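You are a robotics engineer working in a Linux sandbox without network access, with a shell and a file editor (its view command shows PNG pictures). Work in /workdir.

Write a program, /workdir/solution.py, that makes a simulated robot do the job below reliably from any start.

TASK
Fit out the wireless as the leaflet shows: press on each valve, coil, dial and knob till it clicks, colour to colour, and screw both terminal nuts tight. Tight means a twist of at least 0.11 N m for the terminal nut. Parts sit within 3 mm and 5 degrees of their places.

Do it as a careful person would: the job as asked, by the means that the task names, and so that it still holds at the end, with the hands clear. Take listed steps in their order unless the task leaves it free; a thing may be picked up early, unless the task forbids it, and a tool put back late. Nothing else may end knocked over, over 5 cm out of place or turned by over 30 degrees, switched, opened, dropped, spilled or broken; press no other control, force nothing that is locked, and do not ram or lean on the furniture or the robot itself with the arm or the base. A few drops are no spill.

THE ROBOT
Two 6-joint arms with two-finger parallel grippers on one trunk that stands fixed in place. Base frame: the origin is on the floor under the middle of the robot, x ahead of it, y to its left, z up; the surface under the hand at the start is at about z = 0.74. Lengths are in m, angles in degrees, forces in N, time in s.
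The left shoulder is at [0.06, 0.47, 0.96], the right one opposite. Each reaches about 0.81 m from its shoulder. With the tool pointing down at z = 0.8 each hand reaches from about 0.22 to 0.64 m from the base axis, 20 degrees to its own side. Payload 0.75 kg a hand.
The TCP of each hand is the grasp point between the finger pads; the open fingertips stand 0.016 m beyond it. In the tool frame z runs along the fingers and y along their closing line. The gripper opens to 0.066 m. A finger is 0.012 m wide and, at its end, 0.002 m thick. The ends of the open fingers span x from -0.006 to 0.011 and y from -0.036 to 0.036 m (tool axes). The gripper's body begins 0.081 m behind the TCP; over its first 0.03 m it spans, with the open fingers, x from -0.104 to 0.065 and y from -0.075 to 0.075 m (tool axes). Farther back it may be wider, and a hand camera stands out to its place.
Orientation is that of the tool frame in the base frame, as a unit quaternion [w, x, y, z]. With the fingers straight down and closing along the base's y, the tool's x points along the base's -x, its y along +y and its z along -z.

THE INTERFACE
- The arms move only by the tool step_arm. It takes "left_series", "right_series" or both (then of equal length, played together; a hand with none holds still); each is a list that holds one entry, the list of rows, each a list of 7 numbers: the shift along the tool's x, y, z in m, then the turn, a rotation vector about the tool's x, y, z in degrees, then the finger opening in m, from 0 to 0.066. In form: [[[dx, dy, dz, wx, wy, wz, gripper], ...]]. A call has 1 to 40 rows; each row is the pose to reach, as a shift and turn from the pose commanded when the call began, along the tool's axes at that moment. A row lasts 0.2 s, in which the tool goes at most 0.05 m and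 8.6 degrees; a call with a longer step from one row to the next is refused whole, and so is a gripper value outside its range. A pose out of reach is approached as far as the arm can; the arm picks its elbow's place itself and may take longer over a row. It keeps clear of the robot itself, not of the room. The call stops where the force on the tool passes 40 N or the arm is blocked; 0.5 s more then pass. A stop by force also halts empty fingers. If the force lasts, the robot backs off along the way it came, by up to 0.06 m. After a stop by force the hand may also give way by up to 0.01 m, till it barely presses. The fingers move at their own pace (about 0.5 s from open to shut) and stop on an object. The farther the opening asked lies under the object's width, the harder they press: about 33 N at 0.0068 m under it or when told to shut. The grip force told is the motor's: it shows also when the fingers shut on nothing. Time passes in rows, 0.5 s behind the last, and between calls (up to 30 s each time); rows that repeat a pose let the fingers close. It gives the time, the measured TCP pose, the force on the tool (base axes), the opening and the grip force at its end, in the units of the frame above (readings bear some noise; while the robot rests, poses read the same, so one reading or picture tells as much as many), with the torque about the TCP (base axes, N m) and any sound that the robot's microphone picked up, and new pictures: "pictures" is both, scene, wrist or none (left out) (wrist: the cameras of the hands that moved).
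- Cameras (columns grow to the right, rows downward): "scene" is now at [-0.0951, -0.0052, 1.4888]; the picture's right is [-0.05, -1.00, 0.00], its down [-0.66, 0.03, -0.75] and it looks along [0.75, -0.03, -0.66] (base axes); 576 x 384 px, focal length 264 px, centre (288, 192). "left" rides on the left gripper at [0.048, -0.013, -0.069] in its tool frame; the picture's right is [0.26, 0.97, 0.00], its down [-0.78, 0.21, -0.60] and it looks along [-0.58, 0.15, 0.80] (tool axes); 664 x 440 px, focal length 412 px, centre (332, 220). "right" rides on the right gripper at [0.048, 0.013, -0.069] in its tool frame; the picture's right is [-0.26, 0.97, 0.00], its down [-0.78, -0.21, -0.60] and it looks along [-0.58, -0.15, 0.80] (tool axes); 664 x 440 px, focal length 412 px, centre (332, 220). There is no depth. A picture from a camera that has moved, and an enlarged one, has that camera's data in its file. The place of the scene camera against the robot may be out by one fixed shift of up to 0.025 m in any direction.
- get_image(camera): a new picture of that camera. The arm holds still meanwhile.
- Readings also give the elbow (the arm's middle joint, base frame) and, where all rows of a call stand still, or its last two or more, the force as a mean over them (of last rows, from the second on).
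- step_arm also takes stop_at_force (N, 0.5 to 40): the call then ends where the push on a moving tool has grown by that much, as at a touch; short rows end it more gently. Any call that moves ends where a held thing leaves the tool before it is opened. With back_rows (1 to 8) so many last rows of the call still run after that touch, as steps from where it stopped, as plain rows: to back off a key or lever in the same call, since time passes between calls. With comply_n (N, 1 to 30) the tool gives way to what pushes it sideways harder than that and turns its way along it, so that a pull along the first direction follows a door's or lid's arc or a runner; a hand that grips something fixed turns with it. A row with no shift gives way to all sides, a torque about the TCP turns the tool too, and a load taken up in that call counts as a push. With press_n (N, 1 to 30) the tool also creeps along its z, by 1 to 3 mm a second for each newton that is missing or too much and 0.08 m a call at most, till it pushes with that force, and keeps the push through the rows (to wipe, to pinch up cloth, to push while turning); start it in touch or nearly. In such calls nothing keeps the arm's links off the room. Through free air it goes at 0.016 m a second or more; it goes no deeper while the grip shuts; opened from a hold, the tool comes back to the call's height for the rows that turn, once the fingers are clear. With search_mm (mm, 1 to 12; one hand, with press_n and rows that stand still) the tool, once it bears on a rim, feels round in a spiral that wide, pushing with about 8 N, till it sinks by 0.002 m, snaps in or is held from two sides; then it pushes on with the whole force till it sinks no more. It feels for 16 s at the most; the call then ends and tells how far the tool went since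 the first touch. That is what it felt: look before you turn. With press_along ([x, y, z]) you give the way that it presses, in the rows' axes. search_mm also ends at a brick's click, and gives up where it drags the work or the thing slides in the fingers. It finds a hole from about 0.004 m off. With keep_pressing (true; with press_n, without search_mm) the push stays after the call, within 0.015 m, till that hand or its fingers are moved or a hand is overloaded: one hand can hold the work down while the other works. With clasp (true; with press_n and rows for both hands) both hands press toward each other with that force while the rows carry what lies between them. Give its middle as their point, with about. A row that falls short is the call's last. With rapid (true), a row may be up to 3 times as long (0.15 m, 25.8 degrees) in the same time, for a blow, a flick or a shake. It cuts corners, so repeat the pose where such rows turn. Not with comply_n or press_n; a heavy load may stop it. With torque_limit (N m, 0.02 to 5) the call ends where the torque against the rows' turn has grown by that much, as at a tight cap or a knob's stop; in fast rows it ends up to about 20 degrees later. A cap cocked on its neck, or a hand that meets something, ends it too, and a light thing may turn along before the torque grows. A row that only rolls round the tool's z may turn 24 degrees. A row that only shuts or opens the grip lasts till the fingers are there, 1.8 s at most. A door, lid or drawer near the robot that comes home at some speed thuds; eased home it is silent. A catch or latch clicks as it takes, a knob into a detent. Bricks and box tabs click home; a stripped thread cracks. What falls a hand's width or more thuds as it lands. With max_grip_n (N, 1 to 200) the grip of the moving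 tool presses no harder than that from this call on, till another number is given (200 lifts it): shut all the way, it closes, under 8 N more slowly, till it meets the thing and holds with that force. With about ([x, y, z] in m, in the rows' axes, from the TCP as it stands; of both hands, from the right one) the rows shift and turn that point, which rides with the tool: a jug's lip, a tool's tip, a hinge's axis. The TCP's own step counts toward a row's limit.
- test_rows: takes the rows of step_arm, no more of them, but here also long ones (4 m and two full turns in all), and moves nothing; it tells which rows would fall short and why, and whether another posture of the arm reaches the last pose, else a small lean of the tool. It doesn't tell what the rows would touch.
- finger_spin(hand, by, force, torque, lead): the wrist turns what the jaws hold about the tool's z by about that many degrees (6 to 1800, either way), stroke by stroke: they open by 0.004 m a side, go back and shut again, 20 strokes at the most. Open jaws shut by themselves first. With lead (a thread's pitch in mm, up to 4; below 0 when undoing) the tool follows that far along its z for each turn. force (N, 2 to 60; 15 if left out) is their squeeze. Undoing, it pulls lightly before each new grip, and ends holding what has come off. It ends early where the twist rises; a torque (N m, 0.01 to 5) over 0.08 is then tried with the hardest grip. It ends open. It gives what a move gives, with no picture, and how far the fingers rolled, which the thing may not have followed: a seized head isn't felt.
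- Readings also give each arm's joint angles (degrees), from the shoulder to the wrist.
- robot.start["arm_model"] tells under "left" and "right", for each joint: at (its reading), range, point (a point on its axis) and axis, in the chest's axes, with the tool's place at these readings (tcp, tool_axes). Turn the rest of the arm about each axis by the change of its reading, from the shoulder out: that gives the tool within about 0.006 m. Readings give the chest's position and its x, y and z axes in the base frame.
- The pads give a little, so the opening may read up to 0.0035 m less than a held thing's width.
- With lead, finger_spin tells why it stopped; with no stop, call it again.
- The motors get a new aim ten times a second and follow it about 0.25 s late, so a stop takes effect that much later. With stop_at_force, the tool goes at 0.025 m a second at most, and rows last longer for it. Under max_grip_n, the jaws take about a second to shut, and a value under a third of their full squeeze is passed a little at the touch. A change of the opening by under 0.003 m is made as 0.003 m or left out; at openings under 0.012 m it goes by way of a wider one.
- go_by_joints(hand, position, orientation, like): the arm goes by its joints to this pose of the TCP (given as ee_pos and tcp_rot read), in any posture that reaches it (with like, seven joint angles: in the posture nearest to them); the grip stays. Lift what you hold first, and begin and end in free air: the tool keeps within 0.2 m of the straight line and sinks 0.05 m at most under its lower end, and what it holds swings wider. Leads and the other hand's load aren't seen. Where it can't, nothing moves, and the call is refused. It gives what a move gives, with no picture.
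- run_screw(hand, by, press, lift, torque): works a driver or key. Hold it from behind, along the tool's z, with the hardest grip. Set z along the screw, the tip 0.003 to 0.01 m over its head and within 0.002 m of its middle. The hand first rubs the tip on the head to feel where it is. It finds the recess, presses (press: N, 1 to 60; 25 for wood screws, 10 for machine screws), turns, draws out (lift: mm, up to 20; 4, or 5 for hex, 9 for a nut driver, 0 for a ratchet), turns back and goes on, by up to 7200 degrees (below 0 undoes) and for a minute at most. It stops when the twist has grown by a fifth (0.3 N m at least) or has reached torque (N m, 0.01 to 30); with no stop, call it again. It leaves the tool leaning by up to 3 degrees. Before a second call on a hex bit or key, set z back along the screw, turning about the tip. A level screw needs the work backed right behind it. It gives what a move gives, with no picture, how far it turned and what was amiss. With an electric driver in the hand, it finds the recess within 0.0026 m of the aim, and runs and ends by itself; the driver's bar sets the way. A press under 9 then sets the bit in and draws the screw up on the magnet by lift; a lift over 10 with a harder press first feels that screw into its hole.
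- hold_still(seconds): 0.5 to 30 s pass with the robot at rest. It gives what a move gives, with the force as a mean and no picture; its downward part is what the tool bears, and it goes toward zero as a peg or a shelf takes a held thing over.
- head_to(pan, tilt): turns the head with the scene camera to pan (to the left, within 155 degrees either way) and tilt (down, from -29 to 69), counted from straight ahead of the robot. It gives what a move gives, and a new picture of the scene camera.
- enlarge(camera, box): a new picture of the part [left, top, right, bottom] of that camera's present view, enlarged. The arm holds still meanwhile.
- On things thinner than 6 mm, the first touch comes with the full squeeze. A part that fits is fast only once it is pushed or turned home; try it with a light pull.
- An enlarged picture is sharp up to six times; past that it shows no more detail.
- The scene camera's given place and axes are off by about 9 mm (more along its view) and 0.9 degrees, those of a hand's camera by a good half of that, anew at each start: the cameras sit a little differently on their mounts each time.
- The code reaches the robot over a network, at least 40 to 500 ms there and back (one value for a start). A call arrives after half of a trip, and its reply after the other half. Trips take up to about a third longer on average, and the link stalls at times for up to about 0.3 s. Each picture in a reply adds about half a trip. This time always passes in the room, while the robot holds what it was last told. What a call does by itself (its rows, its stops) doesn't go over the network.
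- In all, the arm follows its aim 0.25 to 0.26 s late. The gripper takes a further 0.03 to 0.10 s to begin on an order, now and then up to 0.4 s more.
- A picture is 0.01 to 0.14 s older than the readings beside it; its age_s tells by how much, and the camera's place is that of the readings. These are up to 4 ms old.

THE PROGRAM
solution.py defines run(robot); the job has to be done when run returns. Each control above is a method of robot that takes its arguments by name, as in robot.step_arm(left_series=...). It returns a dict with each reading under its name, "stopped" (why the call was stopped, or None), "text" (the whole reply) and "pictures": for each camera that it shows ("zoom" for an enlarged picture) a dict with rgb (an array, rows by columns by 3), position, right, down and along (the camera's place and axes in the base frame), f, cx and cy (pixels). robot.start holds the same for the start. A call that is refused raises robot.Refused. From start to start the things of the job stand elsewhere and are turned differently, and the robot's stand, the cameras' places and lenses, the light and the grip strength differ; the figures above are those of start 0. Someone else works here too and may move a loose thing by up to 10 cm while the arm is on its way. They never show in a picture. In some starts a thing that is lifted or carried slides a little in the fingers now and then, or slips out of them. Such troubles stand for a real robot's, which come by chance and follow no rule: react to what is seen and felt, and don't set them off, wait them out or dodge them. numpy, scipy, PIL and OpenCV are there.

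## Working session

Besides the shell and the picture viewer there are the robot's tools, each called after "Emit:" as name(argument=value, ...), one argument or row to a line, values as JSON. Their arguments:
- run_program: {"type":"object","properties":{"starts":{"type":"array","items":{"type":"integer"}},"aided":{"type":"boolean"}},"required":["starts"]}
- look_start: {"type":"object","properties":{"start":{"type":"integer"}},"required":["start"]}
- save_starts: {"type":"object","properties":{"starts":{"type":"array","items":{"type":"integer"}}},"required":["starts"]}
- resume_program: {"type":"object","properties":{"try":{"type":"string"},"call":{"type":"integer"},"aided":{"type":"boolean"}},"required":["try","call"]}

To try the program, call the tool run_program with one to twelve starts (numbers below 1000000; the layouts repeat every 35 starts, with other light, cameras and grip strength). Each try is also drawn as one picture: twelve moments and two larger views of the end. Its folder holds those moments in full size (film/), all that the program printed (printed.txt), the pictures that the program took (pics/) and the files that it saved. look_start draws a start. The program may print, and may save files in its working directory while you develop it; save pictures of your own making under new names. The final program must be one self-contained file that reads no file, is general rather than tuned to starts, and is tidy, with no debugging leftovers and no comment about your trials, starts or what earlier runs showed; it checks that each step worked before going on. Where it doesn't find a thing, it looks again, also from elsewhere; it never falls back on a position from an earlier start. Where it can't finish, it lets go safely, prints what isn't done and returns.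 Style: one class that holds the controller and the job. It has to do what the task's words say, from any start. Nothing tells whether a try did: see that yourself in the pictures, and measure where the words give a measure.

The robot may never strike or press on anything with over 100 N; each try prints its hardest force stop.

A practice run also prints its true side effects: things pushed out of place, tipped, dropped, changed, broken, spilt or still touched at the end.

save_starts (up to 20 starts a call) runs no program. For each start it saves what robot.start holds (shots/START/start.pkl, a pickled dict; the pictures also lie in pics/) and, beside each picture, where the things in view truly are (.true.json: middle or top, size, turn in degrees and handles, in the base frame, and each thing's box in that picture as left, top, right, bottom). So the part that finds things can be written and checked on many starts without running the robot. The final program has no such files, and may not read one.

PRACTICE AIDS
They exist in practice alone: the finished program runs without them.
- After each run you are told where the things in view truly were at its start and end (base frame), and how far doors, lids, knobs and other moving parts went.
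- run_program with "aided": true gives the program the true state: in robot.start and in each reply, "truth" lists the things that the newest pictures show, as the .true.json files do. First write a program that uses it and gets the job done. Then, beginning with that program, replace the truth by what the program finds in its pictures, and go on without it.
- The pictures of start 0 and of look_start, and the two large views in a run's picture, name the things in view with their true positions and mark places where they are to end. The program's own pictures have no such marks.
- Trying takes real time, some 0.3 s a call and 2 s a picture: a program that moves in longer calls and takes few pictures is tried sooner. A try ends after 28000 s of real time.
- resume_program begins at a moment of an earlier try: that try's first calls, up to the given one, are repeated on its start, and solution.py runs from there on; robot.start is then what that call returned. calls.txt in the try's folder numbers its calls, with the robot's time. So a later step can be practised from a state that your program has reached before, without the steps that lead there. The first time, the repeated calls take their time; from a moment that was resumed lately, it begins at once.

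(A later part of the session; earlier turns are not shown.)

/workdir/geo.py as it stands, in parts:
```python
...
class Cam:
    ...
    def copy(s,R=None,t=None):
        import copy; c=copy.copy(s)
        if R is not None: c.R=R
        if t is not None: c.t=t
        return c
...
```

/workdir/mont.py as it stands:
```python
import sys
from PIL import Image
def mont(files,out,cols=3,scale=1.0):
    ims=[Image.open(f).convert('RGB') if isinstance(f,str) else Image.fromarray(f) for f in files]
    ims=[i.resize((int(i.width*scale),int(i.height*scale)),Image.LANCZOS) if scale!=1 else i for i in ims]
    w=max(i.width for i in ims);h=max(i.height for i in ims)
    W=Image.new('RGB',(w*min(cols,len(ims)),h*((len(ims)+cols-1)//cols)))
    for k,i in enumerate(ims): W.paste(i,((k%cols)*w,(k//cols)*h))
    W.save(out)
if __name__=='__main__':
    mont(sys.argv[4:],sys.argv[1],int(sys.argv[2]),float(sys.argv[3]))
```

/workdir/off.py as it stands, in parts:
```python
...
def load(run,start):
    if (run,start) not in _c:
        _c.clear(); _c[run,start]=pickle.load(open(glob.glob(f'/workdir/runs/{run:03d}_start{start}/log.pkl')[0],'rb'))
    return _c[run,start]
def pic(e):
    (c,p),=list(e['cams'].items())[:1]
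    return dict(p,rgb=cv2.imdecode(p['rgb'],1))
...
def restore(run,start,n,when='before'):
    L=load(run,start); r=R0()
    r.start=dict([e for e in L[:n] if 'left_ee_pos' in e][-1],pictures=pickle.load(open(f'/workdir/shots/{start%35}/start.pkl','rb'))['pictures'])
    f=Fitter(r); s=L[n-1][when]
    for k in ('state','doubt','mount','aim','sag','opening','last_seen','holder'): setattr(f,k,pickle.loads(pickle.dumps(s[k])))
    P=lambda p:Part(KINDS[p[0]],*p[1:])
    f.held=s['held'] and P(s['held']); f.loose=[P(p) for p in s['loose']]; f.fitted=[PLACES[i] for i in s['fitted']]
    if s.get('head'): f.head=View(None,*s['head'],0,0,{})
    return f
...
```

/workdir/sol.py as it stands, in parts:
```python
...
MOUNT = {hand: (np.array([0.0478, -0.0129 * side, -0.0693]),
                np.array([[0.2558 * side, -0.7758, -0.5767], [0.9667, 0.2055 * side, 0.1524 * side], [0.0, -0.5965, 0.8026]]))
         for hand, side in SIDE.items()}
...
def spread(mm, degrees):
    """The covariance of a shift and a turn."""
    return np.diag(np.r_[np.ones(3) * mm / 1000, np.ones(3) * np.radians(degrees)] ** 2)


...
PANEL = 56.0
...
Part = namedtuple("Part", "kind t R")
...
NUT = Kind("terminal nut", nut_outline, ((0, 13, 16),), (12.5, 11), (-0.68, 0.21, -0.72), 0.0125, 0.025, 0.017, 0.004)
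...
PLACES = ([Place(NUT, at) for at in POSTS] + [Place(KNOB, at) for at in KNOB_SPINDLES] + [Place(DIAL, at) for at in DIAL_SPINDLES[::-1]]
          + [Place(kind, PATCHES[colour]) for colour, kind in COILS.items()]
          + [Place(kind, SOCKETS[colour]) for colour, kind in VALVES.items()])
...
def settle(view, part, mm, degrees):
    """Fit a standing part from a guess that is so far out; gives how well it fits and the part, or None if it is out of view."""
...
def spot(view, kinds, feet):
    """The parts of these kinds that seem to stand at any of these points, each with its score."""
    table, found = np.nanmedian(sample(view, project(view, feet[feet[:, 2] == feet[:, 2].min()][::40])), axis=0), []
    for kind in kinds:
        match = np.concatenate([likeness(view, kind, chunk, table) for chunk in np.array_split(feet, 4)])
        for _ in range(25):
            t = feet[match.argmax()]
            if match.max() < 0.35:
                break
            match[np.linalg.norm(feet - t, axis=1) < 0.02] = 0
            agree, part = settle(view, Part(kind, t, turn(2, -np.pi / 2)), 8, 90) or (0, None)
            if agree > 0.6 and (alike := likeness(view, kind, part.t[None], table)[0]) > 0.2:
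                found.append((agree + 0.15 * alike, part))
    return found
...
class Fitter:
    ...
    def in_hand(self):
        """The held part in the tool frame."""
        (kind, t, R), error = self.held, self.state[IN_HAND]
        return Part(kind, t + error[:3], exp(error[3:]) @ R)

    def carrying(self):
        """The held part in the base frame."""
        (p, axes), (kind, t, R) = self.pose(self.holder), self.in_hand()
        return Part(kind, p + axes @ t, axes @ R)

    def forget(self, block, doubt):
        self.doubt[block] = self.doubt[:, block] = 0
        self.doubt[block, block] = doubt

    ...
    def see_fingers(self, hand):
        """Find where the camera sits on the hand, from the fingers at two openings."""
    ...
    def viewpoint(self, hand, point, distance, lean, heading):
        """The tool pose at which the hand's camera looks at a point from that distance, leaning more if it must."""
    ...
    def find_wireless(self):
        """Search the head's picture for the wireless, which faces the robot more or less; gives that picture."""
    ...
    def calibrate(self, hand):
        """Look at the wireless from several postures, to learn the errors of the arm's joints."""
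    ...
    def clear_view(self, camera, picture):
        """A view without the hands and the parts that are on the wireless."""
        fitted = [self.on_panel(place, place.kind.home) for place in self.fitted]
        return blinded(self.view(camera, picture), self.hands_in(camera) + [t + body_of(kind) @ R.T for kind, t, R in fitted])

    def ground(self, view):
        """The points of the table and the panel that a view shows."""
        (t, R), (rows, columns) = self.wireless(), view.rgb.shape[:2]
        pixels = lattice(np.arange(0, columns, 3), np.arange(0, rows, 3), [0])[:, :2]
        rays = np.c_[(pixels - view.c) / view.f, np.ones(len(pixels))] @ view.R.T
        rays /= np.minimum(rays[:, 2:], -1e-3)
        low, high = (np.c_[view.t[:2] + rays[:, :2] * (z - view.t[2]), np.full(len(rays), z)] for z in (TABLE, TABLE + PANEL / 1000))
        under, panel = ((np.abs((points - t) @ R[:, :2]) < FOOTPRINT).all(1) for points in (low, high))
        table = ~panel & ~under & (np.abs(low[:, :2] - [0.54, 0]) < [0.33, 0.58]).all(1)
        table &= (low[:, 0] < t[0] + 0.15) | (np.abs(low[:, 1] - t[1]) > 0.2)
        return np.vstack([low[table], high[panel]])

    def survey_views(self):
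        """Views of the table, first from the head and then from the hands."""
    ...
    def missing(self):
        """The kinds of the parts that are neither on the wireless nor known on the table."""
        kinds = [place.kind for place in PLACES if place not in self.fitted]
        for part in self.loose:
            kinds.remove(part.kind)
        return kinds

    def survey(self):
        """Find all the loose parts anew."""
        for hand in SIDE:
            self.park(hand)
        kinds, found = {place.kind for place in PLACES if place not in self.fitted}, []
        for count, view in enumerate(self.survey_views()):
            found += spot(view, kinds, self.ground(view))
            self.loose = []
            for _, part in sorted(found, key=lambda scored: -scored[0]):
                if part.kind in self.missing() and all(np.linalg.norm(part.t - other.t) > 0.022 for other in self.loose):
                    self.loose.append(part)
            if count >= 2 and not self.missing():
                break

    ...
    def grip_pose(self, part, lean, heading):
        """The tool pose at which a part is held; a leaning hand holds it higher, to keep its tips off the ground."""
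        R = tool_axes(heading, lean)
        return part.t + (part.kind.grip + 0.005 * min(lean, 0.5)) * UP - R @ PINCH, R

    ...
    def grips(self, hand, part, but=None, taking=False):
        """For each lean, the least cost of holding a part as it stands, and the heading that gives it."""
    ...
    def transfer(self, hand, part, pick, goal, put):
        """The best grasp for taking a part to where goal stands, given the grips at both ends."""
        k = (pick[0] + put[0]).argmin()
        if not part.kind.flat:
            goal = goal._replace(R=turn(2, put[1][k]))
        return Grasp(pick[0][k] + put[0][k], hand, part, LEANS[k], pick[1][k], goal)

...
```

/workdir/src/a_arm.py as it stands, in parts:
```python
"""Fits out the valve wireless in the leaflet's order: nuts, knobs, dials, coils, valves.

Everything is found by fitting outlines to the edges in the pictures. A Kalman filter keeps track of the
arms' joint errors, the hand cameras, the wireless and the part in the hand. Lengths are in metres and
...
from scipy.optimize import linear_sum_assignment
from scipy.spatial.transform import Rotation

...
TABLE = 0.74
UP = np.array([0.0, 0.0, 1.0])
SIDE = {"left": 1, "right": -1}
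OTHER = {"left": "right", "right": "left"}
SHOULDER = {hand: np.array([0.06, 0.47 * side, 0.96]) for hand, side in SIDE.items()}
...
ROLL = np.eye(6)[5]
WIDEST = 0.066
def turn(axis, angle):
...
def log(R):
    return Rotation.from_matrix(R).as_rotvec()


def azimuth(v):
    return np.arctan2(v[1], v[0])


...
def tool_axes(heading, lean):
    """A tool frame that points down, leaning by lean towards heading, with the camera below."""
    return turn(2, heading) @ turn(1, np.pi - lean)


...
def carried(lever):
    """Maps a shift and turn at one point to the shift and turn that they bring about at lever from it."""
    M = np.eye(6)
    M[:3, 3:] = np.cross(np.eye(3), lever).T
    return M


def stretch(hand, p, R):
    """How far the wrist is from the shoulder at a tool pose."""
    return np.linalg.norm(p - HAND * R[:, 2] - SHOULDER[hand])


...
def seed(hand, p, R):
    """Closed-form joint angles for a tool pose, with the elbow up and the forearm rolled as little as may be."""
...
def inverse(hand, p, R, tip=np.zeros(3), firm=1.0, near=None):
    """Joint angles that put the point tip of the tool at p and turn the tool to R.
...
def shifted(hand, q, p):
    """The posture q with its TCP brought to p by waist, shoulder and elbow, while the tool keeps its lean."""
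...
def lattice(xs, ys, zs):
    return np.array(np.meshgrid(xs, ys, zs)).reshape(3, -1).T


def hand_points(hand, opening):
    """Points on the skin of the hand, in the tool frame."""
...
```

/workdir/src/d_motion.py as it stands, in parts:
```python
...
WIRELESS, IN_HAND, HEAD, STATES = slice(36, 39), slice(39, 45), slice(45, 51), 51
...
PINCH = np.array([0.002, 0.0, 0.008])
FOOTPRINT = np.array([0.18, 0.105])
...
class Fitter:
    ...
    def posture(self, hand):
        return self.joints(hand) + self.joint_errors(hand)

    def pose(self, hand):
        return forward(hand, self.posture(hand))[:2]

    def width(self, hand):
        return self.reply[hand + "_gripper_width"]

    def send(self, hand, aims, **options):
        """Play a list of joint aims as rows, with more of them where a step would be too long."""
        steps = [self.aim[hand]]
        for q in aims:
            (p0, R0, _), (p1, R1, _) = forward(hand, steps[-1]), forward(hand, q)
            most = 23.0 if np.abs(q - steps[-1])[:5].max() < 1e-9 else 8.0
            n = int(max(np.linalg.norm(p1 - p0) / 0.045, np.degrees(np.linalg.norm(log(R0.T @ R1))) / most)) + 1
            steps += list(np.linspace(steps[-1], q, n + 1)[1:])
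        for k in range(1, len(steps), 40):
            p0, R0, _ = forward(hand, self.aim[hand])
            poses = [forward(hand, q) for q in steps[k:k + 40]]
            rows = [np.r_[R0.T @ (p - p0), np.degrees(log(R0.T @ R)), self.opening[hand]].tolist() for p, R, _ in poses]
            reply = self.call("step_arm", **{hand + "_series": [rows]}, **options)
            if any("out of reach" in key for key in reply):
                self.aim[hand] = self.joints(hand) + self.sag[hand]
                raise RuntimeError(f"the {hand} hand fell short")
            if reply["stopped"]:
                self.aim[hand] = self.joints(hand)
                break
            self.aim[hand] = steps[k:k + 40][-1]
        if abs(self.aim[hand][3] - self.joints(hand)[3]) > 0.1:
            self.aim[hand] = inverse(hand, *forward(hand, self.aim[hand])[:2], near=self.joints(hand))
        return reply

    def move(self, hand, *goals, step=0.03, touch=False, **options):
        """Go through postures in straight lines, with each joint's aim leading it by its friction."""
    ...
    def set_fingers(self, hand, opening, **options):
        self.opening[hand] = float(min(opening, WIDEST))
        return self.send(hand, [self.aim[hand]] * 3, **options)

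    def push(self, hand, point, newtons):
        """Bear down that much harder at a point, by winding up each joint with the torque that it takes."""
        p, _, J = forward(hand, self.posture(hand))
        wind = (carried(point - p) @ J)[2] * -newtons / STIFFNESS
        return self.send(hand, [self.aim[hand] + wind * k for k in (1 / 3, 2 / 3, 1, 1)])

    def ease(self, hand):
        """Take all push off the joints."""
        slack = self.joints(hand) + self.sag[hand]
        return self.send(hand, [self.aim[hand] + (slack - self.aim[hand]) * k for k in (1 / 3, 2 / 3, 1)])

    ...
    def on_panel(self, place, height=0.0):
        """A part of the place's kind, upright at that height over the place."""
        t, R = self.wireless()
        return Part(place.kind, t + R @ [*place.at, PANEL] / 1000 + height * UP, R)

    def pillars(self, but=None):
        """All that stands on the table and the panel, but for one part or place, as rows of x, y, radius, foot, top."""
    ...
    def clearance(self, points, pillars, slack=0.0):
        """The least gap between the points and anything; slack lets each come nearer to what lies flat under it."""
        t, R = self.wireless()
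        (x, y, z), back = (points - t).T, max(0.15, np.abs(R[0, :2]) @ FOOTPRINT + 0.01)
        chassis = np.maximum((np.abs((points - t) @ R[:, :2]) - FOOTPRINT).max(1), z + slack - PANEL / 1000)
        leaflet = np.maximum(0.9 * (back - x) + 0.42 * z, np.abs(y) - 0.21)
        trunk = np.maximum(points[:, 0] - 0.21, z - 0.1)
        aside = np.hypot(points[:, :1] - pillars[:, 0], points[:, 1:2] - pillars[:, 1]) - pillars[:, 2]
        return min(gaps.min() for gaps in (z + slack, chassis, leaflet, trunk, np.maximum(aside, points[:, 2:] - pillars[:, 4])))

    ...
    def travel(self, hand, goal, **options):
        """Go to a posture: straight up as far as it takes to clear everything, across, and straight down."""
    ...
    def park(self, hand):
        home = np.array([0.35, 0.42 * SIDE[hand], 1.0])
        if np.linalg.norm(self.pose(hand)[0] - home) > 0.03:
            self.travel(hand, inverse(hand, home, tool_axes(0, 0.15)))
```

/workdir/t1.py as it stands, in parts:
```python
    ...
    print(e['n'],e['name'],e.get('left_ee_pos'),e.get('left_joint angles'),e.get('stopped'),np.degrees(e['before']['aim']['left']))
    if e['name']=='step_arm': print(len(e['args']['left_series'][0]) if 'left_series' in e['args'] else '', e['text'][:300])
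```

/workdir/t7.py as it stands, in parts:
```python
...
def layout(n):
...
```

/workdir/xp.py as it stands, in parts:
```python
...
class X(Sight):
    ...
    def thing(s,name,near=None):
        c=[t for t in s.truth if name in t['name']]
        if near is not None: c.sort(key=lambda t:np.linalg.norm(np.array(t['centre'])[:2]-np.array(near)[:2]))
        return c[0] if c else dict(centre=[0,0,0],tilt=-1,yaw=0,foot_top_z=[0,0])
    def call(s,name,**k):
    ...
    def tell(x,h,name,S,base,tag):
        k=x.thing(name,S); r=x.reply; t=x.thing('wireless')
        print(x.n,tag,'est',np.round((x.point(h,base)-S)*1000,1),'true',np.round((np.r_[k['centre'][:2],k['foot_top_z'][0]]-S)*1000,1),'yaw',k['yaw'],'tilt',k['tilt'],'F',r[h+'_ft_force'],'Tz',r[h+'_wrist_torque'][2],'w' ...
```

```bash
cd /workdir && python3 - <<'E'
from t7 import *
for n in (22,25,28,3,29):
    f=layout(n); print(n,f.state[WIRELESS]*[1000,1000,57.3],[(p.kind.name[:3],*(p.t[:2]*1000).round().tolist(),round(np.degrees(azimuth(p.R[:,0])))) for p in f.loose if p.kind.pillars[0][2]>50])
f=layout(22); f.loose=[p for p in f.loose if 'valve' in p.kind.name and 'red' not in p.kind.name]; f.fitted=PLACES[:11]
y=[p for p in f.loose if 'yellow' in p.kind.name][0]
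c,h=f.grips('right',y,y,True); print(c,np.degrees(h))
c,h=f.grips('right',f.on_panel(PLACES[11]),PLACES[11]); print(c,np.degrees(h))
E
```

```text
22 [555. -57. -86.] [('red', 574.0, -361.0, -85), ('yel', 744.0, -209.0, -113), ('gre', 546.0, -286.0, -96), ('blu', 759.0, -327.0, -120), ('ora', 626.0, 210.0, -107), ('pur', 660.0, 361.0, -104)]
25 [ 594.  -16. -101.] [('red', 570.0, -393.0, -101), ('yel', 655.0, -266.0, -94), ('gre', 579.0, -279.0, -89), ('blu', 672.0, -364.0, -107), ('ora', 625.0, 217.0, -98), ('pur', 683.0, 270.0, -55)]
28 [576.  -5. -95.] [('red', 546.0, -344.0, -73), ('yel', 651.0, -257.0, -83), ('gre', 582.0, -259.0, -99), ('blu', 754.0, -323.0, -63), ('ora', 675.0, 228.0, -56), ('pur', 704.0, 297.0, -130)]
3 [582.  -6. -87.] [('red', 589.0, -353.0, -89), ('yel', 652.0, -296.0, -105), ('gre', 553.0, -288.0, -66), ('blu', 571.0, -415.0, -91), ('ora', 657.0, 227.0, -64), ('pur', 623.0, 325.0, -113)]
29 [ 548.  -11. -100.] [('red', 588.0, -418.0, -63), ('yel', 634.0, -296.0, -97), ('gre', 571.0, -294.0, -104), ('blu', 764.0, -378.0, -102), ('ora', 687.0, 234.0, -120), ('pur', 705.0, 298.0, -61)]
[inf inf inf inf inf inf inf inf inf inf inf inf inf inf inf inf inf inf inf inf inf inf inf inf inf inf inf] [-69.1 -69.1 -69.1 -69.1 -69.1 -69.1 -69.1 -69.1 -69.1 -69.1 -69.1 -69.1 -69.1 -69.1 -69.1 -69.1 -69.1 -69.1 -69.1 -69.1 -69.1 -69.1 -69.1 -69.1 -69.1 -69.1 -69.1]
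[inf inf inf inf inf inf inf inf inf 7.8 5.8 4.2 3.  2.  1.4 1.1 1.1 1.4 1.5 1.7 1.8 1.9 2.1 2.2 2.3 7.9 6.2] [-54.8 -54.8 -54.8 -54.8 -54.8 -54.8 -54.8 -54.8 -54.8  45.2  45.2  45.2  45.2  45.2  45.2  45.2  45.2  35.2  35.2  35.2  35.2  35.2  35.2  35.2  35.2  15.2  15.2]
```

```bash
cd /workdir && python3 - <<'E'
def sub(f,a,b,n=1):
    s=open(f).read(); assert s.count(a)>=1,(f,a); open(f,'w').write(s.replace(a,b) if n==0 else s.replace(a,b,n))
M='src/d_motion.py'
sub(M,"""        (x, y, z), back = (points - t).T, max(0.15, np.abs(R[0, :2]) @ FOOTPRINT + 0.01)
""","""        z = points[:, 2] - TABLE
""")
sub(M,"""        leaflet = np.maximum(0.9 * (back - x) + 0.42 * z, np.abs(y) - 0.21)
""","")
sub(M,"chassis, leaflet, trunk","chassis, trunk")
sub('src/f_find.py',"t[0] + 0.15","t[0] + 0.22")
sub('src/c_shapes.py',"if agree > 0.6 and","if agree > 0.63 and")
sub('src/f_find.py',"def survey(self):","def survey(self, least=3):")
sub('src/f_find.py','"""Find all the loose parts anew."""','"""Find all the loose parts anew, in that many views or more."""')
sub('src/f_find.py',"enumerate(self.survey_views())","enumerate(self.survey_views(), 1)")
sub('src/f_find.py',"count >= 2 and","count >= least and")
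E
cat >> src/f_find.py <<'E'

    def inspect(self, hand, part, heading):
        """Look at a part and its neighbours from close by; gives the part as it is now seen."""
        top = part.kind.pillars[0][2] / 1000
        for swing in (0, 0.6, -0.6):
            self.travel(hand, inverse(hand, *self.viewpoint(hand, part.t + top / 3 * UP, 0.17 + top, 0.2, heading + swing)))
            view = self.clear_view(hand, self.picture(hand))
            seen = [settle(view, other, 8, 15) or (0, None) for other in self.loose]
            k = next(k for k, other in enumerate(self.loose) if other is part)
            if seen[k][0] > 0.6:
                self.loose = [new if agree > 0.6 else old for old, (agree, new) in zip(self.loose, seen)]
                return self.loose[k]
        raise RuntimeError(f"the {part.kind.name} is not where it was")
E
cat > src/h_job.py <<'E'

    # ------------------------------------------------------------ handling the parts

    def bring(self, goal, height=0.0):
        """The posture that has the held part that high over where goal stands."""
        (_, t, R), near = self.in_hand(), self.posture(self.holder)
        if np.linalg.norm(self.carrying().t - goal.t) > 0.05:
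            return inverse(self.holder, goal.t + height * UP, goal.R @ R.T, t)
        return inverse(self.holder, goal.t + height * UP, goal.R @ R.T, t, 1.0 if goal.kind.flat else 0.02, near)

    def take(self, grasp):
        """Pick a part up as planned; gives where it is to go."""
        _, hand, part, lean, heading, goal = grasp
        part = self.inspect(hand, part, heading)
        place = next((place for place in PLACES if np.linalg.norm(self.on_panel(place).t - goal.t) < 0.012), None)
        _, _, _, lean, heading, goal = self.transfer(hand, part, self.grips(hand, part, part, True), goal, self.grips(hand, goal, place))
        kind, (p, R) = part.kind, self.grip_pose(part, lean, heading)
        self.opening[hand] = min(WIDEST, kind.width + 0.016)
        self.travel(hand, inverse(hand, p + (kind.pillars[0][2] / 1000 - kind.grip + 0.025) * UP, R))
        self.loose = [other for other in self.loose if other is not part]
        for height in (0.012, 0.004):
            self.move(hand, inverse(hand, p + height * UP, R, near=self.posture(hand)), step=0.006)
            agree, seen = settle(self.view(hand, self.picture(hand)), part, 3, 5) or (0, None)
            if agree > 0.5:
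                part = seen
                p = self.grip_pose(part, lean, heading)[0]
        self.move(hand, inverse(hand, p, R, near=self.posture(hand)), step=0.003)
        self.set_fingers(hand, 0.0)
        if abs(self.width(hand) - kind.width) > 0.006:
            raise RuntimeError(f"the {kind.name} is not in the fingers")
        p, R = self.pose(hand)
        upright = R.T @ turn(2, heading - np.pi / 2 * kind.flat)
        pinch = R.T @ (part.t + kind.grip * UP - p) * [1, 0, 1]
        self.holder, self.held = hand, Part(kind, pinch - kind.grip * upright[:, 2], upright)
        self.state[IN_HAND] = 0
        self.loosen()
        self.move(hand, shifted(hand, self.posture(hand), p + 0.02 * UP), step=0.006)
        self.check_grip()
        self.see_held(hand, self.picture(hand))
        return goal

    def loosen(self):
        """Allow for the part having shifted and pivoted between the pads."""
        lever = carried(self.in_hand().t - PINCH)
        self.forget(IN_HAND, lever @ spread([2.5, 0.5, 2.5], [1, 4, 1]) @ lever.T)

    def check_grip(self):
        if self.width(self.holder) < self.held.kind.width - 0.008:
            name, self.holder = self.held.kind.name, None
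            raise RuntimeError(f"the {name} has slipped out")

    def let_go(self):
        """Open the fingers round the held part; gives it as it stands."""
        hand, part = self.holder, self.carrying()
        self.ease(hand)
        self.set_fingers(hand, part.kind.width + 0.009)
        self.holder = None
        return part

    def set_down(self, goal):
        """Stand the held part on the table."""
        hand = self.holder
        self.travel(hand, self.bring(goal, 0.015))
        self.loosen()
        self.see_held(hand, self.picture(hand))
        for height in (0.005, -0.002):
            self.move(hand, self.bring(goal, height), step=0.003, touch=height < 0)
        kind, t, R = self.let_go()
        self.loose.append(Part(kind, np.r_[t[:2], TABLE], turn(2, azimuth(R[:, 0]))))
        self.park(hand)

    def watch(self, place):
        """Bring the free hand to where its camera sees a place from beside the hand that works there."""
        hand, target, pillars = OTHER[self.holder], self.on_panel(place, 0.012).t, self.pillars(place)
        p, R = self.pose(self.holder)
        busy = p + hand_points(self.holder, self.width(self.holder)) @ R.T
        busy, own, options = np.vstack([busy, busy - 0.02 * UP]), hand_points(hand, WIDEST), []
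        for distance, lean, swing in lattice([0.2, 0.25, 0.3], [0.25, 0.5], np.radians(np.arange(-75, 76, 15))):
            at, axes = self.viewpoint(hand, target, distance, lean, azimuth(target - SHOULDER[hand]) + swing)
            points, sight = at + own @ axes.T, np.linspace(target, at + axes @ MOUNT[hand][0], 16)[2:]
            gaps = np.array([cdist(points, busy).min() - 0.03, self.clearance(points, pillars) - 0.02,
                             cdist(sight, busy).min() - 0.005, self.clearance(sight, pillars)])
            cost = (np.maximum(0, 0.02 - gaps) ** 2).sum() / 0.005**2 + 3 * np.cos(azimuth(axes[:, 1]) - azimuth(R[:, 1])) ** 2
            if gaps[:2].min() > 0 and stretch(hand, at, axes) < 0.59:
                options.append((cost + 20 * distance + swing**2 + seed(hand, at, axes)[3] ** 2, at, axes))
        if not options:
            raise RuntimeError("there is no room for the other hand to watch")
        self.opening[hand] = WIDEST
        self.travel(hand, inverse(hand, *min(options, key=lambda option: option[0])[1:]))

    def look(self, goal):
        """Look at the held part and the wireless with both hands; gives the part's offset from its goal."""
        self.check_grip()
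        seen = []
        for camera in (self.holder, OTHER[self.holder]):
            picture = self.picture(camera, None if camera == self.holder else self.carrying().t + 0.01 * UP, 1.8)
            seen.append([self.see_held(camera, picture), self.see_wireless(camera, picture)])
        if not all(any(fits) for fits in zip(*seen)):
            raise RuntimeError(f"the {goal.kind.name} and its place are not both to be seen")
        return self.carrying().t - self.on_panel(goal).t

    def set_in(self, place, heading):
        """Lower the held part onto its place, till it is seen to have gone on."""
        hand, kind = self.holder, place.kind

        def lower(height, aside=0.0, **options):
            goal = self.on_panel(place)
            self.move(hand, self.bring(goal._replace(t=goal.t + aside, R=goal.R if kind.flat else heading), kind.meets + height), step=0.003, **options)
            return self.carrying().t - goal.t

        self.travel(hand, self.bring(self.on_panel(place)._replace(R=heading), kind.meets + 0.02))
        self.watch(place)
        self.loosen()
        self.look(place)
        for attempt in range(9):
            lower(0.009)
            lower(0.005)
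            self.look(place)
            aside = turn(2, 2.4 * attempt)[:, 0] * 0.0005 * max(0, attempt - 2)
            for height in (0.003, 0.0025, 0.002):
                if np.linalg.norm((lower(height, aside) - aside)[:2]) < 0.0008:
                    break
            lower(-0.007, aside, touch=True)
            if self.look(place)[2] < kind.meets - 0.0035:
                return
        raise RuntimeError(f"the {kind.name} does not go onto its place")

    def press(self):
        """Press the held part down till it clicks."""
        hand, clicks = self.holder, self.clicks
        for _ in range(12):
            reply = self.push(hand, self.carrying().t, 3.0)
            if self.clicks > clicks or reply["stopped"] or reply[hand + "_ft_force"][2] > 35:
                break
        return self.clicks > clicks

    def fit(self, place):
        """Fetch a part for a place and put it on."""
        for _ in range(3):
            goal = self.take(self.plan(place))
            if goal.t[2] > TABLE + 0.02:
                break
            self.set_down(goal)
        else:
            raise RuntimeError(f"the {place.kind.name} cannot be brought to its place")
        hand, clicks = self.holder, self.clicks
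        self.set_in(place, goal.R)
        if place.kind is not NUT and self.clicks == clicks and not self.press():
            raise RuntimeError(f"the {place.kind.name} did not click")
        self.let_go()
        self.fitted.append(place)
        self.park(OTHER[hand])
        self.park(hand)

    def roll(self, hand, by, **options):
        return self.send(hand, [self.aim[hand] + ROLL * by], **options)

    def screw(self, place):
        """Turn the nut that sits on a post down, stroke by stroke, till it is tight."""
        nut = self.on_panel(place, 0.018).t
        hand = min(SIDE, key=lambda hand: np.linalg.norm(nut - SHOULDER[hand]))
        tip, heading = PINCH * [0, 0, 1], azimuth(nut - SHOULDER[hand])
        R = next(R for R in (tool_axes(heading, lean) for lean in np.arange(0, 0.6, 0.01)) if stretch(hand, nut - R @ tip, R) < 0.596)
        self.opening[hand] = 0.042
        self.travel(hand, inverse(hand, nut + 0.035 * UP, R, tip))
        for height in (0.015, 0.005, 0.0):
            self.see_wireless(hand, self.picture(hand))
            self.move(hand, inverse(hand, self.on_panel(place, 0.018 + height).t, R, tip), step=0.004)
        for _ in range(14):
            self.set_fingers(hand, 0.038)
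            self.roll(hand, np.radians(-135) - self.aim[hand][5])
            self.set_fingers(hand, 0.0)
            if self.roll(hand, np.radians(270), torque_limit=0.08)["stopped"]:
                break
        for _ in range(14):
            if abs(self.roll(hand, np.radians(3))[hand + "_wrist_torque"] @ self.pose(hand)[1][:, 2]) > 0.24:
                self.tight.append(place)
                break
        self.ease(hand)
        self.set_fingers(hand, 0.04)
        self.park(hand)

    # ------------------------------------------------------------ the job

    def recover(self, views):
        """Put down what is held, take both hands away, and find everything anew."""
        if self.holder and self.width(self.holder) > self.held.kind.width - 0.008:
            self.park(OTHER[self.holder])
            spots = [self.transfer(self.holder, spot, *[self.grips(self.holder, spot)] * 2) for spot in []]
        self.survey(views)

    def prepare(self):
        for hand in SIDE:
            self.park(hand)
            self.see_fingers(hand)
        self.find_wireless()
        for hand in SIDE:
            self.calibrate(hand)
        self.survey()
E
sed -i 's/^from scipy.spatial.transform/from scipy.spatial.distance import cdist\nfrom scipy.spatial.transform/' src/a_arm.py; ./build.sh
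cat > dev2.py <<'E'
import pickle,time,atexit,cv2,traceback
import sol
from sol import *
np.set_printoptions(precision=1,suppress=True,linewidth=200)
D=np.radians
class Dev(Fitter):
    """logs everything; detail goes to trace.txt, only say() is printed"""
    def __init__(s,robot):
        s.log=[]; s.n=0; s.truth=robot.start.get('truth') or []; s.tr=open('trace.txt','w')
        super().__init__(robot)
        atexit.register(s.save)
    def save(s): pickle.dump(s.log,open('log.pkl','wb')); s.tr.flush()
    def snapshot(s):
        k=lambda p:(p.kind.name,*p[1:])
        return dict(state=s.state.copy(),doubt=s.doubt.astype(np.float64).copy(),mount=dict(s.mount),aim=dict(s.aim),sag={h:v.copy() for h,v in s.sag.items()},opening=dict(s.opening),last_seen=dict(s.last_seen),holder=s.holder,held=s.held and k(s.held),loose=[k(p) for p in s.loose],fitted=[PLACES.index(p) for p in s.fitted],tight=[PLACES.index(p) for p in s.tight],head=s.head and (s.head.t,s.head.R,s.head.f))
    def note(s,*a): print(s.n,*a,file=s.tr)
    def say(s,*a): print(s.n,*a); s.note(*a)
    def call(s,name,**k):
        before=s.snapshot()
        r=super().call(name,**k); s.n+=1
        if r.get('truth'): s.truth=r['truth']
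        by=[f.name for f in traceback.extract_stack()[:-1] if f.filename.endswith('sol.py')]
        e={a:b for a,b in r.items() if a!='pictures'}; e.update(n=s.n,name=name,args=k,before=before,by=by)
        e['cams']={c:dict(p,rgb=cv2.imencode('.jpg',p['rgb'],[cv2.IMWRITE_JPEG_QUALITY,96,cv2.IMWRITE_JPEG_SAMPLING_FACTOR,cv2.IMWRITE_JPEG_SAMPLING_FACTOR_444])[1]) for c,p in (r.get('pictures') or {}).items()}
        s.log.append(e)
        if name=='step_arm':
            h='left' if 'left_series' in k else 'right'; x=''
            if s.holder==h:
                c=s.carrying(); pl=min(PLACES,key=lambda p:np.linalg.norm(s.on_panel(p).t-c.t)); d=(c.t-s.on_panel(pl).t)*1000
                if np.linalg.norm(d)<45: x='off %s tilt %.1f'%(d,np.degrees(np.arccos(min(1,c.R[2,2]))))
            s.note(h[0],'.'.join(b for b in by if b not in('run','fit','send','call')),len(k[h+'_series'][0]),'F',np.array(r[h+'_ft_force']),'Tz',r[h+'_wrist_torque'][2],'w',r[h+'_gripper_width'],x,r.get('heard') or '')
        if r.get('stopped'): (s.note if 'screw' in by else s.say)('STOP',by[-4:-1],r['stopped'][:100])
        if r.get('heard') and r['heard']!='snap': s.say('heard',r['heard'])
        return r
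    def see_wireless(s,c,p):
        f=super().see_wireless(c,p); s.fitnote('  W',c,f); return f
    def see_held(s,c,p):
        f=super().see_held(c,p); s.fitnote('  H',c,f); return f
    def fitnote(s,tag,c,f): s.note(tag,c,*(('%.2f/%d'%(f.agree,f.count),f.shift[:3]*1000,np.degrees(f.shift[3:])) if f else ('NONE',)))
    def look(s,place):
        d=super().look(place); k=s.thing(place.kind.name,s.carrying().t); w=s.thing('wireless'); x=''
        if k and w: x='true %s tilt %s'%((np.r_[k['centre'][:2],k['foot_top_z'][0]]-np.r_[w['centre'][:2],TABLE])*1000-turn(2,D(w['yaw']))@[*place.at,PANEL],k['tilt'])
        s.note('LOOK',d*1000,'tilt %.1f'%np.degrees(np.arccos(min(1,s.carrying().R[2,2]))),x); return d
    def plan(s,place):
        g=super().plan(place); s.note('PLAN',PLACES.index(place),place.kind.name,g.hand,'lean %.0f cost %.0f'%(np.degrees(g.lean),g.cost),g.part.t*1000,g.goal.t*1000); return g
    def thing(s,name,near=None):
        c=[t for t in s.truth if name in t['name']]
        if near is not None: c.sort(key=lambda t:np.linalg.norm(np.array(t['centre'])[:2]-np.array(near)[:2]))
        return c[0] if c else None
E
sed -i "s/f.head=View(None,\*s\['head'\],0,0,{})/f.head=View(None,*s['head'][:2],s['head'][-1],0,{})/" off.py
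cat > solution.py <<'E'
import sys; sys.path.insert(0,'/workdir')
from dev2 import *
def run(robot):
    x=Dev(robot)
    try:
        x.prepare(); x.say('missing',[k.name for k in x.missing()])
        for place in PLACES:
            x.fit(place); x.say('fitted',place.kind.name)
            if place.kind is NUT: x.screw(place); x.say('tight',place in x.tight)
    except RuntimeError as e: x.say('ERROR',e)
    x.save()
E
```

```text
(no output)
```

Emit:
run_program(
  starts=[2],
  aided=true,
)

```text
start 2: the program crashed; ended at 123 s after 89 calls; force stops 0; side effects: wireless nut0 is still touched; picture: runs/020_start2/film.png
truly, at the start (base frame, m): valve wireless middle [0.513, -0.037, 0.776], turned -104.0 degrees; red valve middle [0.544, -0.372, 0.784], turned -76.0 degrees; yellow valve middle [0.632, -0.304, 0.784], turned -58.0 degrees; green valve middle [0.539, -0.287, 0.784], turned -93.0 degrees; blue valve middle [0.629, -0.383, 0.784], turned -95.0 degrees; orange coil middle [0.641, 0.216, 0.777], turned -119.0 degrees; purple coil middle [0.666, 0.337, 0.77], turned -127.0 degrees; large brown dial middle [0.563, 0.219, 0.752], turned -89.0 degrees; large brown dial middle [0.577, 0.302, 0.752], turned -63.0 degrees; small cream knob middle [0.417, -0.287, 0.749], turned -81.0 degrees; small cream knob middle [0.413, -0.339, 0.749], turned -68.0 degrees; small cream knob middle [0.428, -0.403, 0.749], turned -127.0 degrees; small cream knob middle [0.498, 0.236, 0.749], turned -128.0 degrees; terminal nut middle [0.385, 0.262, 0.748], turned -115.0 degrees; terminal nut middle [0.468, 0.363, 0.748], turned -122.0 degrees
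truly, at the end (base frame, m): valve wireless middle [0.513, -0.037, 0.776], turned -104.0 degrees; red valve middle [0.544, -0.372, 0.784], turned -76.0 degrees; yellow valve middle [0.632, -0.304, 0.784], turned -58.0 degrees; green valve middle [0.539, -0.287, 0.784], turned -93.0 degrees; blue valve middle [0.629, -0.383, 0.784], turned -95.0 degrees; orange coil middle [0.641, 0.216, 0.777], turned -119.0 degrees; purple coil middle [0.666, 0.337, 0.77], turned -127.0 degrees; large brown dial middle [0.563, 0.219, 0.752], turned -89.0 degrees; large brown dial middle [0.577, 0.302, 0.752], turned -63.0 degrees; small cream knob middle [0.417, -0.287, 0.749], turned -81.0 degrees; small cream knob middle [0.413, -0.339, 0.749], turned -68.0 degrees; small cream knob middle [0.428, -0.403, 0.749], turned -127.0 degrees; small cream knob middle [0.498, 0.236, 0.749], turned -128.0 degrees; terminal nut middle [0.44, -0.081, 0.814], turned -134.0 degrees; terminal nut middle [0.468, 0.363, 0.748], turned -122.0 degrees; leaflet middle [0.818, -0.105, 0.873], turned -82.0 degrees
29 missing []
78 fitted terminal nut
Traceback (most recent call last):
  File "solution.py", line 9, in run
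    if place.kind is NUT: x.screw(place); x.say('tight',place in x.tight)
                          ~~~~~~~^^^^^^^
  File "/workdir/sol.py", line 1199, in screw
    if self.roll(hand, np.radians(270), torque_limit=0.08)["stopped"]:
       ~~~~~~~~~^^^^^^^^^^^^^^^^^^^^^^^^^^^^^^^^^^^^^^^^^^
  File "/workdir/sol.py", line 1182, in roll
    return self.send(hand, [self.aim[hand] + ROLL * by], **options)
           ~~~~~~~~~^^^^^^^^^^^^^^^^^^^^^^^^^^^^^^^^^^^^^^^^^^^^^^^
  File "/workdir/sol.py", line 601, in send
    reply = self.call("step_arm", **{hand + "_series": [rows]}, **options)
  File "/workdir/dev2.py", line 20, in call
    r=super().call(name,**k); s.n+=1
  File "/workdir/sol.py", line 564, in call
    reply = getattr(self.robot, name)(**args)
Refused: row 1 steps farther than a row can; nothing moved
```

```bash
cd /workdir
sed -n '/PLAN/,$p' runs/020_start2/trace.txt | cut -c1-150; python3 - <<'E'
from off import *
L=load(20,2)
ims=[pic(e)['rgb'] for e in L[29:] if e['cams']]; print([e['n'] for e in L[29:] if e['cams']])
mont(ims[:16],'v/a.png',4,0.55)
E
```

```text
29 PLAN 0 terminal nut left lean 36 cost 1 [383.5 264.1 739.9] [440.8 -77.9 800. ]
30 l take.inspect.travel.move 8 F [ 1.4 -1.2  4.4] Tz -0.09 w 0.066  
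32 l take.travel.move 6 F [ 2.2 -1.2  4.2] Tz -0.08 w 0.0409  
33 l take.move 3 F [-6.   3.5  5.2] Tz 0.0 w 0.0409  
35 l take.move 2 F [ 3.8 -0.1  5.3] Tz -0.06 w 0.0409  
37 l take.move 2 F [ 2.6 -2.1  5.2] Tz 0.08 w 0.0409  
38 l take.set_fingers 3 F [-1.5  2.5  4.1] Tz -0.08 w 0.0246  
39 l take.move 4 F [  7.   -3.8 -11. ] Tz -0.11 w 0.0246  
40   H left 0.72/80 [-0.3 -0.4 -0.1] [-1. -0. -0.]
41 l set_in.travel.move 16 F [-7.3 10.9  2.1] Tz -0.01 w 0.0246 off [-3.4  2.9 27.4] tilt 1.1 
42 r set_in.watch.travel.move 15 F [-7.7 -4.1  1.8] Tz 0.16 w 0.066  
43   H left 0.72/80 [-0.   0.1  0.1] [-0.1 -0.   0. ]
43   W left 0.72/165 [-0.5 -1.8  0.8] [-0.2 -0.1 -0.2]
44   H right 0.70/29 [ 1.7  0.3 -0.2] [ 0.5 -1.1 -0.2]
44   W right 0.77/268 [-1.9  1.7  0.9] [-0.3 -0.2  0.5]
44 LOOK [-1.4  3.5 26. ] tilt 3.4 true [-1.3  2.7 25. ] tilt 2
45 l set_in.lower.move 8 F [ 12.5 -17.4  -6.3] Tz -0.04 w 0.0246 off [ 0.1  1.6 19.3] tilt 0.5 
46 l set_in.lower.move 2 F [ 13.7 -18.   -6.1] Tz -0.07 w 0.0246 off [ 0.6 -0.1 20.3] tilt 0.3 
47   H left 0.75/80 [-0.2  0.1  0.1] [-0.7  0.1  0. ]
47   W left 0.75/157 [ 0.2 -0.4 -0.4] [0. 0. 0.]
48   H right NONE
48   W right 0.78/265 [-0.6 -0.1  0.3] [-0.1  0.   0. ]
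48 LOOK [-0.2  0.3 20.8] tilt 1.6 true [ 0.7 -0.3 20. ] tilt 3
49 l set_in.lower.move 5 F [-10.9  14.9   2. ] Tz 0.05 w 0.0246 off [ 0.6 -1.1 23.4] tilt 0.2 
50 l set_in.lower.move 2 F [-1.2  0.9  2.4] Tz 0.03 w 0.0246 off [ 1.  -1.  21.9] tilt 0.3 
51 l set_in.lower.move 2 F [0.5 0.8 3.5] Tz 0.01 w 0.0246 off [ 1.2 -0.2 19.1] tilt 0.3 
52 l set_in.lower.move 4 F [ 0.8 -0.9  7.7] Tz -0.05 w 0.0246 off [ 2.4 -2.1 17.7] tilt 1.1 
53   H left 0.74/80 [-0.1 -0.1  0.1] [-1.2  0.  -0. ]
53   W left 0.73/148 [-0.4 -0.3 -0.2] [0. 0. 0.]
54   H right 0.71/28 [ 0.2  0.2 -0.1] [ 1.3  0.1 -0. ]
54   W right 0.78/262 [-1.   0.7  0.4] [0.  0.1 0. ]
54 LOOK [ 3.1 -2.1 17.5] tilt 0.6 true [ 3.7 -2.3 17. ] tilt 2
55 l set_in.lower.move 4 F [ 7.5 -9.  -7. ] Tz 0.04 w 0.0246 off [-0.8  2.7 21.7] tilt 0.6 
56 l set_in.lower.move 2 F [-10.5  13.6   2.9] Tz -0.04 w 0.0246 off [ 0.2  0.4 22.2] tilt 0.2 
57   H left 0.75/80 [-0.1  0.   0.1] [-0.9 -0.   0. ]
57   W left 0.72/161 [ 0.1 -0.2  0. ] [-0. -0. -0.]
58   H right 0.71/28 [ 0.5  0.1 -0. ] [ 1.4 -0.2 -0.1]
58   W right 0.78/267 [-1.   0.2  0.4] [-0.1 -0.   0.1]
58 LOOK [ 0.3  0.3 22. ] tilt 0.1 true [ 0.7 -0.3 21. ] tilt 2
59 l set_in.lower.move 1 F [ 0.8 -0.7  3. ] Tz 0.01 w 0.0246 off [ 1.1 -1.2 22.2] tilt 0.4 
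60 l set_in.lower.move 2 F [ 2.  -3.   2.2] Tz -0.12 w 0.0246 off [-0.8  0.8 17.2] tilt 0.2 
61 l set_in.lower.move 1 F [-9.9 13.3  2.2] Tz -0.03 w 0.0246 off [-1.5 -0.3 19. ] tilt 0.3 
62 l set_in.lower.move 4 F [-1.5  0.2  8.4] Tz -0.06 w 0.0246 off [ 0.6 -2.5 17.1] tilt 0.8 
63   H left 0.77/80 [-0.1 -0.   0.1] [-1.  0.  0.]
63   W left 0.72/144 [ 0.7 -0.5 -0.6] [ 0.  -0.1 -0. ]
64   H right 0.77/29 [ 0.4 -0.2 -0.4] [ 1.5  0.2 -0.1]
64   W right 0.77/263 [-0.5  0.3  0.2] [-0.  0.  0.]
64 LOOK [ 0.2 -2.5 17.6] tilt 1.5 true [ 0.7 -2.3 16. ] tilt 2
65 l set_in.lower.move 4 F [ 0.8 -1.9 -6.8] Tz 0.0 w 0.0246 off [-0.5 -0.1 23.2] tilt 0.2 
66 l set_in.lower.move 1 F [-5.   6.7  2.6] Tz 0.02 w 0.0246 off [ 0.3 -0.9 24.9] tilt 0.2 
67   H left 0.76/80 [-0.1  0.   0.2] [-1.1 -0.   0. ]
67   W left 0.71/163 [-0.4  0.4 -0. ] [ 0.1  0.  -0. ]
68   H right 0.77/29 [ 0.4 -0.3 -0.3] [ 1.2  0.1 -0. ]
68   W right 0.78/270 [-0.6  0.4  0.2] [-0. -0.  0.]
68 LOOK [ 0.7 -1.3 24.8] tilt 0.3 true [ 1.7 -1.3 24. ] tilt 1
69 l set_in.lower.move 2 F [ 2.1 -1.4  3.8] Tz 0.02 w 0.0246 off [ 1.5 -0.6 21.7] tilt 0.3 
70 l set_in.lower.move 1 F [-1.5  3.   2.4] Tz 0.05 w 0.0246 off [ 0.6  1.3 18.2] tilt 0.2 
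71 l set_in.lower.move 1 F [-6.5  9.2  2.2] Tz 0.04 w 0.0246 off [ 0.1  0.5 18.6] tilt 0.4 
72 l set_in.lower.move 3 F [-0.2  0.8  6. ] Tz -0.03 w 0.0246 off [ 0.  -0.1 10.7] tilt 0.2 
73   H left 0.74/80 [-0.1 -0.   0.1] [-1.  -0.3 -0. ]
73   W left 0.71/131 [ 0.  -0.7  0.2] [-0.  -0.   0.1]
74   H right 0.75/31 [ 0.3 -0.2 -0.2] [ 1.1 -0.  -0. ]
74   W right 0.75/260 [-0.3  0.6  0.1] [-0.  0.  0.]
74 LOOK [ 0.2  0.4 10.4] tilt 0.4 true [ 0.7 -1.3 10. ] tilt 0
75 l let_go.ease 3 F [-5.9  6.3 -3.9] Tz -0.04 w 0.0246 off [ 0.1  0.6 10.5] tilt 0.5 
76 l let_go.set_fingers 3 F [ 3.  -4.1 -0.8] Tz 0.0 w 0.0345 off [ 0.8 -0.6 11.6] tilt 0.5 
77 r park.travel.move 15 F [ 1.2  0.4 -6.7] Tz 0.03 w 0.066  
78 l park.travel.move 20 F [ 1.5 -0.1 -6.5] Tz 0.03 w 0.0345  
78 fitted terminal nut
79 r screw.travel.move 13 F [-12.4 -13.6  -0.8] Tz 0.02 w 0.0421  
80   W right 0.81/195 [-0.3 -0.1 -0.5] [-0.1  0.1  0. ]
81 r screw.move 5 F [2.5 1.9 4.3] Tz -0.03 w 0.0421  
82   W right 0.81/83 [0.7 1.2 1.3] [ 0.  -0.3 -0. ]
83 r screw.move 2 F [4.2 6.6 2.6] Tz -0.01 w 0.0421  
84   W right 0.83/65 [-0.4 -0.8 -0.8] [-0.   0.1 -0.2]
85 r screw.move 2 F [-1.2 -1.9  3.2] Tz 0.04 w 0.0421  
86 r screw.set_fingers 3 F [3.2 2.8 4.3] Tz -0.07 w 0.038  
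87 r screw.roll 6 F [4.4 3.7 3.2] Tz -0.02 w 0.038  
88 r screw.set_fingers 3 F [-3.1 -3.   0.7] Tz -0.03 w 0.0214  
[31, 34, 36, 40, 43, 44, 47, 48, 53, 54, 57, 58, 63, 64, 67, 68, 73, 74, 80, 82, 84]
```

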